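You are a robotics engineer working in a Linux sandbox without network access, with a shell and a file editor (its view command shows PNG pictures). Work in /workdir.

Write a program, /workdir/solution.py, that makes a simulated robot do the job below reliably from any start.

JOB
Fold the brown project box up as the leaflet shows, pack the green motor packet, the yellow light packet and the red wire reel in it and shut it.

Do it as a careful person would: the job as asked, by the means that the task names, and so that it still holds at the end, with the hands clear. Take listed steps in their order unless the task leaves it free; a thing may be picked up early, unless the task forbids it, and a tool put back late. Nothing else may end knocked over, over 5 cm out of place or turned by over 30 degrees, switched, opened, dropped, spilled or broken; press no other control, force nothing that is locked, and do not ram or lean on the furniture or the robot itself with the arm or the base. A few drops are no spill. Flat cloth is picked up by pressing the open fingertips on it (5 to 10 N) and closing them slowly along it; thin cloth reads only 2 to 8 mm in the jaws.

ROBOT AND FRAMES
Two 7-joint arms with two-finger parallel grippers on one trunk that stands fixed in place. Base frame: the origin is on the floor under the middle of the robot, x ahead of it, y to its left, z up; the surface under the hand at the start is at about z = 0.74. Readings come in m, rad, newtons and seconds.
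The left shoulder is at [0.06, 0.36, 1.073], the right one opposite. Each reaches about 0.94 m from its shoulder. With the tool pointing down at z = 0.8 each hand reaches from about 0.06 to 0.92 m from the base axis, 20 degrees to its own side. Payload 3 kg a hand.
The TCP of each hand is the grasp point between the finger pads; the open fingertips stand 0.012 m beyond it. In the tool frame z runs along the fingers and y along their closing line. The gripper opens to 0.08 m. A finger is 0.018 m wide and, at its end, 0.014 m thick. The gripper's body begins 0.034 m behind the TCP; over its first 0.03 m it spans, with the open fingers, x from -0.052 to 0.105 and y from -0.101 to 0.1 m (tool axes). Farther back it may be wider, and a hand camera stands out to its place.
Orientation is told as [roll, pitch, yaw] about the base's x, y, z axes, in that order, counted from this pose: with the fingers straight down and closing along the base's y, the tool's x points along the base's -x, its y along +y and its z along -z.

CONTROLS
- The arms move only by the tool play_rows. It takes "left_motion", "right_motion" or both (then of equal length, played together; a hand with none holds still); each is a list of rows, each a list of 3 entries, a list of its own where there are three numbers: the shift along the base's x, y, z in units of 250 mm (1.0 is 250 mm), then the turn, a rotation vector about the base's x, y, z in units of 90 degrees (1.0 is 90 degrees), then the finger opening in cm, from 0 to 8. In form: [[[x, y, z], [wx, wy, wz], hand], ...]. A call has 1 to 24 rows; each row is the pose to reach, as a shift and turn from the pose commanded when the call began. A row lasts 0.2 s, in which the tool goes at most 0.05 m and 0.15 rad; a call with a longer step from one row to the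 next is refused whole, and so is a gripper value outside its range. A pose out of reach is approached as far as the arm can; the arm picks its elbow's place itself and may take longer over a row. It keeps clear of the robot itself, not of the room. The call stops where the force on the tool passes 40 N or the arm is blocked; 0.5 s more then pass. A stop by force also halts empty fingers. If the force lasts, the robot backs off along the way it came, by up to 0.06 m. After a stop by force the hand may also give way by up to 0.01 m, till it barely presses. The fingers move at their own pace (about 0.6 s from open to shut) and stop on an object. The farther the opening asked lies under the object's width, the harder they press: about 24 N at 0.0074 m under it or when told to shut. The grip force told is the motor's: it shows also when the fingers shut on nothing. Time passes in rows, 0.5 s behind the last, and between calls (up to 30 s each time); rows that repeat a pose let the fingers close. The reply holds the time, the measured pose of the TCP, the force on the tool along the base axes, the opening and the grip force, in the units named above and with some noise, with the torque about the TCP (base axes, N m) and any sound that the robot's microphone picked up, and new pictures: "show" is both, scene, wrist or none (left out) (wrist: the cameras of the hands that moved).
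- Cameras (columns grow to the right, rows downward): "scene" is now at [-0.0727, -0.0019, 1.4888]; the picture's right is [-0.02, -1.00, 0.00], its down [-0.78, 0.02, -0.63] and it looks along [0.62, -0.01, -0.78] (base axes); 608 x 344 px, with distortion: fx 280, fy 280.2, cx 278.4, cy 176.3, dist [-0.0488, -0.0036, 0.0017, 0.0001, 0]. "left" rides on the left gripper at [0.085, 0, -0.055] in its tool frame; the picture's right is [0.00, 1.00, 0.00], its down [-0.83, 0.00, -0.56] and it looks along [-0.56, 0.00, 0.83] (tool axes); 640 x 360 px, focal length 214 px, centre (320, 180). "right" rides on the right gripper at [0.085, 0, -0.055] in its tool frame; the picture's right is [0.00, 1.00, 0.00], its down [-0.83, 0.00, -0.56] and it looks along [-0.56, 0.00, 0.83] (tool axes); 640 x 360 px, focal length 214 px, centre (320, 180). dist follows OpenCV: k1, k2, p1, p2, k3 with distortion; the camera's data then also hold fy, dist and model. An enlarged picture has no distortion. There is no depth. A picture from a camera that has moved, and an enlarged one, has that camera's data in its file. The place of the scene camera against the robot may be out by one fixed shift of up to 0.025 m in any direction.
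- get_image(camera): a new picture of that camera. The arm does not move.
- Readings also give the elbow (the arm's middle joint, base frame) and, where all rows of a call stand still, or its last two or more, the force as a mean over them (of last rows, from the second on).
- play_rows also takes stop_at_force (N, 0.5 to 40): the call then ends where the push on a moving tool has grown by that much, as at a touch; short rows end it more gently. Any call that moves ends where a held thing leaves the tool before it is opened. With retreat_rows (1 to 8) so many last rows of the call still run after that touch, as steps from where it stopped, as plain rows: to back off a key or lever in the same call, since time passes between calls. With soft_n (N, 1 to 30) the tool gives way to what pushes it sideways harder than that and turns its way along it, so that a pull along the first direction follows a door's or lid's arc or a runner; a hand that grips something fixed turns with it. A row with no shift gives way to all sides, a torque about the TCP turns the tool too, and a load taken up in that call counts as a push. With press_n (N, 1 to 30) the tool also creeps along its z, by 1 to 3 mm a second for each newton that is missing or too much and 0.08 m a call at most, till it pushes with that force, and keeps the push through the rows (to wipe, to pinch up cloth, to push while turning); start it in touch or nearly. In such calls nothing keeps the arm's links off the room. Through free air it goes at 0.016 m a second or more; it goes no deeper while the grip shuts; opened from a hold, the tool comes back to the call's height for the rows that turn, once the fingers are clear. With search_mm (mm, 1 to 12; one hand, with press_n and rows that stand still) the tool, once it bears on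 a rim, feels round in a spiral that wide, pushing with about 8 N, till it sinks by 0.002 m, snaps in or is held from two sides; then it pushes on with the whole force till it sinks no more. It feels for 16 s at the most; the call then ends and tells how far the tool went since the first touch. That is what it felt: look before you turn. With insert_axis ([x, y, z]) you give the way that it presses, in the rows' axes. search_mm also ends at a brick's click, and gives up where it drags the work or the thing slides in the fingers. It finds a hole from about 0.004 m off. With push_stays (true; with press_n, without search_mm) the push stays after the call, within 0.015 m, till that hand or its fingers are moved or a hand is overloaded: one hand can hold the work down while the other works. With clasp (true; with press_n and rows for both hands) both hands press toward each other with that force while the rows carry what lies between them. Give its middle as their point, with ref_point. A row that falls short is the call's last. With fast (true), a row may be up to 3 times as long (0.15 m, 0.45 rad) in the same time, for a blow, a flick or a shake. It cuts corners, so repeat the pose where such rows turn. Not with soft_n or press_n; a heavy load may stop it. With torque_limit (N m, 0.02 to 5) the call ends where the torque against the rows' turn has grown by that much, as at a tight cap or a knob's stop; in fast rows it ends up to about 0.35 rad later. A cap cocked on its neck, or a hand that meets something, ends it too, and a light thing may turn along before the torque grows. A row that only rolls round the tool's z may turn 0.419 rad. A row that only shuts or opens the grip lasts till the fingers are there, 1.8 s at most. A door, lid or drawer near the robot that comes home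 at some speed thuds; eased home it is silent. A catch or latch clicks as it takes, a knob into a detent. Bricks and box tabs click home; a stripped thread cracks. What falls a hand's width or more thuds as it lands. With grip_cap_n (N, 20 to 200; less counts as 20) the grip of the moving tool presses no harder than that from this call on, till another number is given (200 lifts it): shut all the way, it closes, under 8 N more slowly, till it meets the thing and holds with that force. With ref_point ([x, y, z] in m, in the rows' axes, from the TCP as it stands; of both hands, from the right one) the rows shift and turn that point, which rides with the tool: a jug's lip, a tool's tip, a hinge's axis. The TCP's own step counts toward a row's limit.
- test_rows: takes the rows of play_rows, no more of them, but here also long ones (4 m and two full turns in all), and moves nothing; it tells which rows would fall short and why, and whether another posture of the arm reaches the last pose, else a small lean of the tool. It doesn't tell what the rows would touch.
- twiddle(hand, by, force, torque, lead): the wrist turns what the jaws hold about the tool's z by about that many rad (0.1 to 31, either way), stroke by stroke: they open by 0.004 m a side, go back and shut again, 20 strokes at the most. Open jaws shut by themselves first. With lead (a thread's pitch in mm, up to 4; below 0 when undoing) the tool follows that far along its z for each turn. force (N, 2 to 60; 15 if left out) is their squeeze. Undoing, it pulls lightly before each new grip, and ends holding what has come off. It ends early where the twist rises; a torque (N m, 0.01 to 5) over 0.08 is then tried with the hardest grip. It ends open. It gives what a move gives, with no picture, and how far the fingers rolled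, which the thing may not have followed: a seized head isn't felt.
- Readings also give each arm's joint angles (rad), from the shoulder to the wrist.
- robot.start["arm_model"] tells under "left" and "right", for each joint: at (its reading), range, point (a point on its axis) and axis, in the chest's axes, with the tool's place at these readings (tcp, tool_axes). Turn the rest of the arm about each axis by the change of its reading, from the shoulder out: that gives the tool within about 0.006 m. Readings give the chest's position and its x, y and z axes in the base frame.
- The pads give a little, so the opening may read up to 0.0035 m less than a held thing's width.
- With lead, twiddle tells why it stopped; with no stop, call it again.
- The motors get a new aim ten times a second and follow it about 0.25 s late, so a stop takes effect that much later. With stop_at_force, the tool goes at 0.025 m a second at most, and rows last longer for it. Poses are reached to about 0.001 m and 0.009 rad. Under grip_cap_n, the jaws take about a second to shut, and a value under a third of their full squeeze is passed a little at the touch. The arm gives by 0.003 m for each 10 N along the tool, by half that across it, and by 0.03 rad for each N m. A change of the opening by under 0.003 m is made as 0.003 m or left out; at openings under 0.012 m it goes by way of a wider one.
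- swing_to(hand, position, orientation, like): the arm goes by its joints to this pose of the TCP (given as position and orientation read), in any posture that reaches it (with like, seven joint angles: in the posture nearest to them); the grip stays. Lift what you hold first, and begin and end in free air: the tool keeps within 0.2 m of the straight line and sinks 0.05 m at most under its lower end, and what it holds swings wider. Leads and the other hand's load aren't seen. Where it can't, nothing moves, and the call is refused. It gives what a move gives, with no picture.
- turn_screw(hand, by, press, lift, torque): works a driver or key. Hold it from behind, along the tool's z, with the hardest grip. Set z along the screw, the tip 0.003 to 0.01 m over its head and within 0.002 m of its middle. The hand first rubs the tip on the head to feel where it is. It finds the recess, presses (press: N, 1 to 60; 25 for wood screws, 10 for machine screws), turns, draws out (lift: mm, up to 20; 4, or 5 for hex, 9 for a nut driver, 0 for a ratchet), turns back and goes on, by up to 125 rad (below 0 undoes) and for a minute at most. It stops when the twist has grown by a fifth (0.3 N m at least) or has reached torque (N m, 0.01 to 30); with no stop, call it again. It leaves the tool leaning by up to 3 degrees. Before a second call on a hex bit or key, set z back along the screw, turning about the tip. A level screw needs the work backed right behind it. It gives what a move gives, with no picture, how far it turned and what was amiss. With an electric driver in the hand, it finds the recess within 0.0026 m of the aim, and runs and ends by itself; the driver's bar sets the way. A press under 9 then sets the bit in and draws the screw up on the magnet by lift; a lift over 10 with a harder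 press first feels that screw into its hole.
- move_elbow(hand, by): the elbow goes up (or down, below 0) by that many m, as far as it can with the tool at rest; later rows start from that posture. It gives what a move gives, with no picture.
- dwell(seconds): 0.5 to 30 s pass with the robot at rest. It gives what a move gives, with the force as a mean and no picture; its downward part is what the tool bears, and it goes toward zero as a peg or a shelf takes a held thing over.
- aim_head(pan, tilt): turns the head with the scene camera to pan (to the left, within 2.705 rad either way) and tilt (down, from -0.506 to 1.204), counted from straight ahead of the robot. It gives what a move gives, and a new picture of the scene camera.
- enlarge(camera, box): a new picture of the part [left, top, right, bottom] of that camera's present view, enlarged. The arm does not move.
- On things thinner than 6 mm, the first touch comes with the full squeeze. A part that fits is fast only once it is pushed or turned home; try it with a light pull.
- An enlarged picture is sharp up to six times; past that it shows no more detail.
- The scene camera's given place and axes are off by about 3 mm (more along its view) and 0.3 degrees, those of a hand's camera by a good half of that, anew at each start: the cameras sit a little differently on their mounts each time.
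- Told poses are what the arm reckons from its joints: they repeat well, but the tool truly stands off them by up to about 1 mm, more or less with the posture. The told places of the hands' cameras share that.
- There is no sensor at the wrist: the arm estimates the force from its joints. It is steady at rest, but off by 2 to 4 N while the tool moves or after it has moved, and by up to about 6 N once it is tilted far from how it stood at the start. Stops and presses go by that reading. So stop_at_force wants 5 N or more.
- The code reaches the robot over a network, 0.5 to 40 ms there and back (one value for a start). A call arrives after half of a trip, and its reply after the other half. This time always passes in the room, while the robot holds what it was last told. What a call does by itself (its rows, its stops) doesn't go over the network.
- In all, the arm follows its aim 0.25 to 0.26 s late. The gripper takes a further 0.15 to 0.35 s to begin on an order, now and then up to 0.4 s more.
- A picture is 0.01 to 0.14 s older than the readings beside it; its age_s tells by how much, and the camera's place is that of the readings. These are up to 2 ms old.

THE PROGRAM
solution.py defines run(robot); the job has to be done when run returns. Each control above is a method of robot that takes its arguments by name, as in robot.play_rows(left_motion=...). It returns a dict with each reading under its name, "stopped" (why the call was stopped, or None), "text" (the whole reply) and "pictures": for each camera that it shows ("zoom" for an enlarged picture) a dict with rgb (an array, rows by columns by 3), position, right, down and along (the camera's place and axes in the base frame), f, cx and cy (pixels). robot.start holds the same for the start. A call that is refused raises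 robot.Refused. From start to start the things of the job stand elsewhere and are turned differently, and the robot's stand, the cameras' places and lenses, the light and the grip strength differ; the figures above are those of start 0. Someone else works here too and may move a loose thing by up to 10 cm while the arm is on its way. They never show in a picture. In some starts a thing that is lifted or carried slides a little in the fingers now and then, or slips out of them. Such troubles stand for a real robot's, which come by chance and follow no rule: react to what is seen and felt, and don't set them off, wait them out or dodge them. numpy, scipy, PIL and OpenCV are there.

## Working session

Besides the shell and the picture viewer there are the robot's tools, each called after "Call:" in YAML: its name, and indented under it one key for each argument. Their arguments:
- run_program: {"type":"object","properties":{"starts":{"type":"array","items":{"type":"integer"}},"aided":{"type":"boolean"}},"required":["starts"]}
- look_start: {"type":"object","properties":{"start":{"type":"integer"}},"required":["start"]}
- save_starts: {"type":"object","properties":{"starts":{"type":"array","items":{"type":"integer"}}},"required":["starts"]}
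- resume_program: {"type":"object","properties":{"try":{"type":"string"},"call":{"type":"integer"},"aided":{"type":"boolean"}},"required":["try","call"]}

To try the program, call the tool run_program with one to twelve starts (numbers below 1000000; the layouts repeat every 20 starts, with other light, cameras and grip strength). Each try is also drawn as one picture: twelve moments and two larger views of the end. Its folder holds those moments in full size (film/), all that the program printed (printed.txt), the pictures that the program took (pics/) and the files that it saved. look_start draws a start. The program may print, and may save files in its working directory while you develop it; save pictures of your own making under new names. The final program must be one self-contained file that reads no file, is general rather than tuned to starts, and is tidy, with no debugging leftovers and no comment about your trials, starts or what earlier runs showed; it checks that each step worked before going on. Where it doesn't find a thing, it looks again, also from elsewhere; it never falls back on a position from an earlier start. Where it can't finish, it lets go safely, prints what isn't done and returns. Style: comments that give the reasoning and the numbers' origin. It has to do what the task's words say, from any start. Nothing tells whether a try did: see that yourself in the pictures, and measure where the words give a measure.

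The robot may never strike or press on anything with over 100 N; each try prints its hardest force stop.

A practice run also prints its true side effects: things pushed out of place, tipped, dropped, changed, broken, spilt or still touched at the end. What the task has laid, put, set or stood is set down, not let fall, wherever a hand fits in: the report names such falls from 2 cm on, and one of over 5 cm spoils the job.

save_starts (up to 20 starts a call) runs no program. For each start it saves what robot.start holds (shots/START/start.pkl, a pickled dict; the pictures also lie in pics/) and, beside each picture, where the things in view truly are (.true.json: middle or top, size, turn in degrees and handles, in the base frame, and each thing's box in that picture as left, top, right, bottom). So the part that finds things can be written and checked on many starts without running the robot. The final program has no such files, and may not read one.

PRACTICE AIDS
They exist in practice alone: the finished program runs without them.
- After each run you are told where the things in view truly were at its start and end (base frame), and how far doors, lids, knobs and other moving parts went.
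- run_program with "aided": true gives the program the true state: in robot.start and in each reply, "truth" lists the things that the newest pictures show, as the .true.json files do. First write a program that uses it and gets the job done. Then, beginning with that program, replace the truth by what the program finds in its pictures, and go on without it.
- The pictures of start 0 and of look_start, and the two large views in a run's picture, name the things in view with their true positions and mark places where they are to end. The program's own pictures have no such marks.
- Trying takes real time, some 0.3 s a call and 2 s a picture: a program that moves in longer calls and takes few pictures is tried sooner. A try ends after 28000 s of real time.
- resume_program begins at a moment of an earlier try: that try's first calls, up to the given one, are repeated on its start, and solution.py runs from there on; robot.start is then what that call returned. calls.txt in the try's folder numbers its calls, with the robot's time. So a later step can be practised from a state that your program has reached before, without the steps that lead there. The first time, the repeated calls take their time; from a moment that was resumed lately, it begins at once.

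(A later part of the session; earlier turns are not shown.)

```bash
cd /workdir && cat src/e_arms.py; sed -n 145,338p src/h_job.py
```

```text
# ---------------------------------------------------------------- the arms

TIP = 12.0          # the fingertips stand this far beyond the TCP
HALF = 8.7          # half a finger's width
BACK = 13.7         # from a finger's pad to its back
SIDE = {'left': 1, 'right': -1}
OTHER = {'left': 'right', 'right': 'left'}
ACROSS = {'left': -90, 'right': 90}     # closing along X, the camera away from the other hand
SHOULDER = np.array([60, 360])          # the left one's x and y
# From the arm model: a hand's joints at its own side of the table, with the elbow 160 mm out.
ELBOW_OUT = np.radians([-89, 30, 87, 149, -50, 41, -51])


def heading(hand, R):
    """A tool's turn about the vertical, within that wrist's range, and its lean."""
    axis = np.cross([0, 0, -1], R[:, 2])
    lean = matrix(axis * np.arctan2(np.linalg.norm(axis), -R[2, 2]) / max(np.linalg.norm(axis), 1e-9))
    x = -(lean.T @ R)[:, 0]
    return wrap(np.degrees(np.arctan2(x[1], x[0])), -80 * SIDE[hand]), lean


def hovering(hand, x, y, z):
    """An open hand that points down, closes along x and stands y to its own side."""
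    return Frame(x, y * SIDE[hand], 0).pose(0, 0, z, ACROSS[hand], 80)


def tcp(q):
    return q.p - TIP * q.R[:, 2]


class Arms:
    """Plays lists of poses. `aim` is what each hand was last told: where it presses on
    something, it lags behind that by 1 mm for each 2 to 3 N."""

    def __init__(self, robot):
        self.robot, self.readings = robot, dict(robot.start)
        self.aim = {hand: self.pose(hand) for hand in SIDE}
        self.clicks, self.cramped, self.pinching = 0, set(), False

    def call(self, control, **arguments):
        try:
            reply = getattr(self.robot, control)(**arguments)
        except self.robot.Refused as refusal:
            raise Upset(f'{control} was refused: {refusal}')
        self.readings.update(reply)
        self.clicks += sum(line.count('click') for line in reply['text'].split('\n') if line.startswith('heard'))
        return reply

    def wait(self, seconds):
        self.call('dwell', seconds=seconds)

    def pose(self, hand):
        R = Rotation.from_euler('xyz', self.readings[hand + '_orientation']).as_matrix() @ DOWN
        return Pose(1000 * np.array(self.readings[hand + '_position']) + TIP * R[:, 2], R,
                    1000 * self.readings[hand + '_opening'])

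    def lag(self, hand):
        return self.pose(hand).p - self.aim[hand].p

    def sync(self, hand):
        self.aim[hand] = self.pose(hand)._replace(o=self.aim[hand].o)

    def rows(self, ways):
        """The hands' ways, cut into equally many rows of at most 40 mm and 0.13 rad."""
        rows = {hand: [self.aim[hand]] for hand in ways}
        for k in range(max(map(len, ways.values()))):
            legs = {hand: (rows[hand][-1], way[min(k, len(way) - 1)]) for hand, way in ways.items()}
            count = 1 + int(max(max(np.linalg.norm(b.p - a.p) / 40.01, np.linalg.norm(rotvec(b.R @ a.R.T)) / 0.13)
                                for a, b in legs.values()))
            for hand, (a, b) in legs.items():
                rows[hand] += [Pose(a.p + t * (b.p - a.p), matrix(t * rotvec(b.R @ a.R.T)) @ a.R, b.o)
                               for t in np.arange(1, count + 1) / count]
        return {hand: poses[1:] for hand, poses in rows.items()}

    def play(self, ways, pinching=False, **options):
        """Takes each hand through its poses; tells whether a touch that was asked for ended that.

        Card that slides between `pinching` fingers is reported as lost, which is no harm."""
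        rows, self.pinching = self.rows(ways), pinching
        ends = {**self.aim, **{hand: way[-1] for hand, way in ways.items()}}
        losses = 0
        while all(rows.values()):
            motions = {hand + '_motion': [[list((tcp(q) - tcp(self.aim[hand])) / 250),
                                           list(rotvec(q.R @ self.aim[hand].R.T) / (np.pi / 2)),
                                           float(np.clip(q.o / 10, 0, 8))] for q in poses[:24]]
                       for hand, poses in rows.items()}
            stop = self.call('play_rows', **motions, **options)['stopped']
            row = re.search(r'row (\d+)', stop or '')
            done = max(int(row[1]), 1) if row else 24
            for hand, poses in rows.items():
                self.aim[hand], rows[hand] = poses[:done][-1], poses[done:]
                if not stop and np.linalg.norm(self.lag(hand)) > 14:
                    self.cramped.add(hand)
                    self.sync(hand)
                    raise Upset(f'the {hand} hand fell short of its aim')
            if stop:
                for hand in SIDE:
                    self.sync(hand)
                if 'left the tool' not in stop:
                    if 'stop_at_force' in options:
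                        return True
                    raise Upset(stop)
                losses += 1
                if not pinching or losses > 8:
                    raise Upset('the hand lost what it held')
                # A stop also takes the push off the hand that holds the box, so both go on to their ends.
                rows = self.rows({hand: rows.get(hand) or [ends[hand]] for hand in SIDE})
        return False

    def move(self, hand, poses, **options):
        return self.play({hand: poses}, **options)

    def elbow_out(self, hand):
        """How far the elbow stands out to its own side of the line from the shoulder to the hand."""
        shoulder = SHOULDER * [1, SIDE[hand]]
        x, y = self.pose(hand).p[:2] - shoulder
        u, v = 1000 * np.array(self.readings[hand + '_elbow'][:2]) - shoulder
        return SIDE[hand] * (x * v - y * u) / np.hypot(x, y)

    def swing(self, hand, q, share):
        """To q by the joints, that share of the way into the posture with the elbow out."""
        joints = np.array(self.readings[hand + '_joint angles'])
        self.call('swing_to', hand=hand, position=list(tcp(q) / 1000),
                  orientation=list(Rotation.from_matrix(q.R @ DOWN).as_euler('xyz')),
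                  like=list(joints + share * (ELBOW_OUT - joints)))
        self.aim[hand] = q._replace(o=self.aim[hand].o)

    def spread(self, hand):
        """Swings the elbow out. At this reach the upper arm stands upright, so it can get there from
        any posture, and short swings keep the hand within some 20 mm of its place."""
        q = hovering(hand, 600, 400, 240)
        self.travel(100, **{hand: q})
        for share in (1 / 4, 1 / 3, 1 / 2, 1):
            self.swing(hand, q, share)

    def untangle(self, hand):
        """Rows don't get a flipped wrist back. A swing does, from high enough to clear the open lid."""
        with suppress(Upset):
            self.move(hand, [moved(self.aim[hand], z=max(0, TABLE + 280 - self.aim[hand].p[2]))])
        self.swing(hand, hovering(hand, 450, 400, 280), 1)
        self.cramped.discard(hand)

    def way(self, hand, goal, high):
        """Up to `high` over the table, across, and down to the goal; the wrist turns within its range."""
        start = self.aim[hand]
        (turn, lean), (end_turn, end_lean) = heading(hand, start.R), heading(hand, goal.R)
        a, b = (np.maximum(q.p, [-np.inf, -np.inf, TABLE + high]) for q in (start, goal))
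        return [start._replace(p=a)] + [
            Pose(a + t * (b - a), matrix(t * rotvec(end_lean @ lean.T)) @ lean
                 @ about('z', turn + t * (end_turn - turn)) @ DOWN, goal.o) for t in (1 / 3, 2 / 3, 1)] + [goal]

    def travel(self, high, **goals):
        self.play({hand: self.way(hand, goal, high) for hand, goal in goals.items()})
        # In free air a hand can only lag where a stop has changed its aim.
        for hand in goals:
            if np.linalg.norm(self.lag(hand)) > 3:
                self.move(hand, [self.aim[hand]] * 2)
            if np.linalg.norm(self.lag(hand)) > 3:
                self.sync(hand)
                self.move(hand, [goals[hand]])


    def lift_over_wall(self, x):
        """Takes the load over the front wall at that X, in stages: up to it, just onto it, and astride it.

        A thing that has slid would catch on the wall and drag the box along, so it is carried higher by as
        much. The camera looks down on it aslant, and sees its lettering move by 3/4 of that."""
        hand, item, q = self.load
        before, solid, high = self.picture(hand), item_solid(*self.found[item], self.floor(q.p)), LOW
        for y in (-8, 12, 32):
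            self.arms.travel(high, **{hand: self.box.pose(x, y - 58.6 - item.size[0] / 2, OVER_WALL + self.sag,
                                                          ACROSS[hand])})
            self.sag = min(drift(before, self.picture(hand), solid) * 4 / 3, 14)
            high = OVER_WALL + self.sag
            if self.sag > 10:
                raise Upset(f'the {item.name} is slipping out of the fingers')

    def set_down(self, q, high):
        """Takes the load to q, with the fingertips `high` over the table, lets go of it there and rises."""
        hand, high = self.load[0], high + self.sag
        self.arms.travel(high, **{hand: moved(q, z=TABLE + high - q.p[2])})
        # A thing that has slid touches early, but by less than the fingers' hold on it.
        if self.lower(hand, moved(q, z=-0.5)) > 16:
            raise Upset('something is in the way')
        self.unload()
        q = self.arms.aim[hand]._replace(o=self.arms.pose(hand).o + 7)
        self.arms.move(hand, [q])
        self.arms.move(hand, [q] + [moved(q, z=z) for z in (5, 20, 55)])

    def unload(self):
        """The thing is to be sought under the hand from now on."""
        (hand, item, _), self.load = self.load, None
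        self.found[item] = self.found[item]._replace(frame=Frame(*self.arms.pose(hand).p[:2], 0))

    def let_go(self):
        """What a hand still holds is first put back where it was taken; it may well hang lower by now."""
        if self.load and self.arms.pose(self.load[0]).o > 10:
            with suppress(Upset):
                self.set_down(self.load[2], OVER_WALL + 2)
        if self.load:
            self.unload()
        super().let_go()

    def put_aside(self, item, hand, allowed, number):
        self.grip(item, hand, number)
        place = self.free_place(item, hand, allowed)
        self.set_down(Frame(*place, 0).pose(0, 0, GRIP, ACROSS[hand] / 2), LOW)

    def nearer_hand(self, item):
        return 'left' if self.found[item].frame.c[1] > self.box.point(0, MIDDLE)[1] else 'right'

    def make_room(self, number):
        for item in ITEMS:
            if not self.out_of_the_way(self.spot(item).frame.c[:2]):
                self.put_aside(item, self.nearer_hand(item), self.out_of_the_way(self.top.xy, 10), number)
        self.stand_back()
        return all(self.out_of_the_way(self.spot(item).frame.c[:2]) for item in ITEMS)

    def turn_blank(self, number):
        """Turns and slides the blank to its work place, squeezed between the backs of two fingers."""
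        def hands(slid, turned, x, z):
            yaw = (1 - turned) * self.box.yaw
            middle = slid * self.work.point(0, MIDDLE) + (1 - slid) * self.box.point(0, MIDDLE)
            frame = Frame(*(middle - MIDDLE * about('z', yaw)[:, 1])[:2], yaw)
            return {hand: frame.pose(side * way * (x + BACK), 25 + 10 * side, z, ACROSS[hand],
                                     ly=12 * side, ref=(0, HALF * side)) for hand, side in SIDE.items()}

        def eased(steps):
            """Shares from 0 to 1 that set off and end gently, so that the arms keep in step."""
            return (1 - cosd(np.linspace(0, 180, 3 + int(steps))[1:])) / 2

        def ways(rows):
            return {hand: [hands(*row)[hand] for row in rows] for hand in SIDE}
        self.look()
        way = 1 if self.box.yaw > 0 else -1
        self.arms.travel(90, **hands(0, 0, 143, 20))
        self.look()
        # The sides' edges lie at 131.5. Pressed in by 3.5 mm each and raised a little, they don't slip.
        self.skim(lambda low: ways([(0, 0, 143, 8), (0, 0, 143, 3), (0, 0, 139, low + 1)]
                                   + [(0, 0, x, low) for x in (135, 132, 130, 128)]), number)
        # It slides first, so that the corners sweep where there is room.
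        distance = np.linalg.norm(self.box.point(0, MIDDLE) - self.work.point(0, MIDDLE))
        self.arms.play(ways([(0, 0, 128, 2), (0, 0, 128, 4)] + [(share, 0, 128, 4) for share in eased(distance / 10)]))
        self.arms.play(ways([(1, share, 128, 4) for share in eased(abs(self.box.yaw) / 5)]))
        self.arms.play(ways([(1, 1, x, z) for x, z in ((128, 2.5), (128, 1.5), (132, 1.5), (138, 2.5), (138, 70))]))
        self.box = self.work
        self.step_aside(*SIDE)
        self.look()
        return abs(self.box.yaw) < 7 and np.linalg.norm(self.box.c - self.work.c) < 12 + 4 * number

    def bring_round(self, number):
        """Once the lid is up it bars the left hand's way, so all things go to the right one's side while the
        blank is flat. Only near the blank do both hands reach: they pass a thing on by way of its front flap."""
        self.release()
        self.stand_back()
        for item in ITEMS:
            if not self.at_hand(self.spot(item).frame.c[:2]):
                if self.nearer_hand(item) == 'left':
                    self.grip(item, 'left', number)
                    self.set_down(self.box.pose(0, -105, 3 + GRIP, ACROSS['left']), LOW)
                self.put_aside(item, 'right', self.at_hand(self.top.xy, 10), number)
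                self.stand_back('right')
        done = all(self.at_hand(self.spot(item).frame.c[:2]) for item in ITEMS)
        self.step_aside(*SIDE)
        self.look()
        return done

    def with_room(self, step, number):
        """Someone may have put a thing in the right hand's way, so that is seen to before any further try."""
        return (number == 0 or self.bring_round(0)) and step(number)

    def draw_right(self, number):
        """Close to the robot no one place suits both arms. So once the right hand's folds are done, it draws
        the box its way by the front wall's inside, at Y = -48.5. Half of the left wrist's margin may go."""
        def wanted():
            return crowding(self.box.point(*NEAR_WING)[:2])

        def hook(y, z):
            return self.box.pose(0, y, z, 90, 80, ref=(0, -HALF))
        by = wanted()
        if by > 17:
            self.release()
            self.step_aside(*SIDE)
            self.look()
            self.arms.travel(62, right=hook(-38, 12))
            self.arms.move('right', [hook(-48.5 - y, 12) for y in np.linspace(-4, by, 3 + int(by / 4))]
                           + [hook(-42 - by, z) for z in (12, 62)])
            self.box = Frame(*self.box.point(0, -by)[:2], self.box.yaw)
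            self.step_aside('right')
            self.look()
        return wanted() <= 17

    def packed(self, item, slack):
        """Whether the thing lies flat in its slot."""
        self.step_aside('right')
        self.look()
        frame, size = self.spot(item)
        return size == item.size and np.linalg.norm(frame.c - self.box.point(*item.slot)) < slack

    def pack(self, item, number):
        self.release()
        if not self.packed(item, 7 + 3 * number):
            self.grip(item, 'right', number)
            if not self.inside(self.load[2].p):
                self.lift_over_wall(item.slot[0])
            self.arms.travel(OVER_WALL + self.sag, right=self.box.pose(*item.slot, OVER_WALL + self.sag, 90))
            self.look()
            self.set_down(self.box.pose(*item.slot, 3 + GRIP, 90), OVER_WALL)
            return self.packed(item, 7 + 3 * number)
        return True

    def check_packing(self, number):
        return all(self.inside(self.spot(item).frame.c) or self.pack(item, number) for item in ITEMS)

    def steps(self):
        """(what, step, the creases that it moves), in the leaflet's order."""
        yield 'find the blank and the things', self.survey
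        yield 'clear the table round the blank', self.make_room
        yield 'turn the blank', self.turn_blank
        yield 'bring the things round to the right', self.bring_round
        for end in (1, -1):
            side = END[end] + 'side'
            yield f'fold the {side}', partial(self.with_room, partial(self.fold_side, end)), side
        for end in END:
            side, ear = END[end] + 'side', END[end] + 'front ear'
            yield f'fold the {ear}', partial(self.with_room, partial(self.fold_ear, end, -1)), side, ear
        yield 'raise the front wall', partial(self.with_room, self.raise_front_wall), 'front wall', 'wall top'
        yield 'lock the front wall', self.roll_front_wall, 'front wall', 'wall top', 'inner wall'
        yield "bring the box within the left arm's reach", self.draw_right
        for end in END:
            ear = END[end] + 'back ear'
            yield f'fold the {ear}', partial(self.fold_ear, end, 1), ear
        yield 'raise the back wall', self.raise_back_wall, 'lid', 'back wall'
        for end in END:
            yield f'fold the {END[end]}wing', partial(self.fold_wing, end), 'lid', 'back wall', END[end] + 'wing'
        yield 'fold the flap', self.fold_flap, 'lid', 'back wall', 'flap'
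        for item in ITEMS:
            yield f'pack the {item.name}', partial(self.pack, item)
        yield 'see that all is packed', self.check_packing
        yield 'shut the box', self.shut, 'lid', 'back wall'


def run(robot):
    job = Job(robot)
    steps = list(job.steps())
    try:
        while steps:
            job.attempt(*steps[0])
            steps.pop(0)
    except GiveUp:
        print('Not done: ' + '; '.join(step[0] for step in steps) + '.')
        job.let_go()
    try:
        job.stand_back()
    except Upset as trouble:
        print(f'The hands could not stand back: {trouble}.')
```

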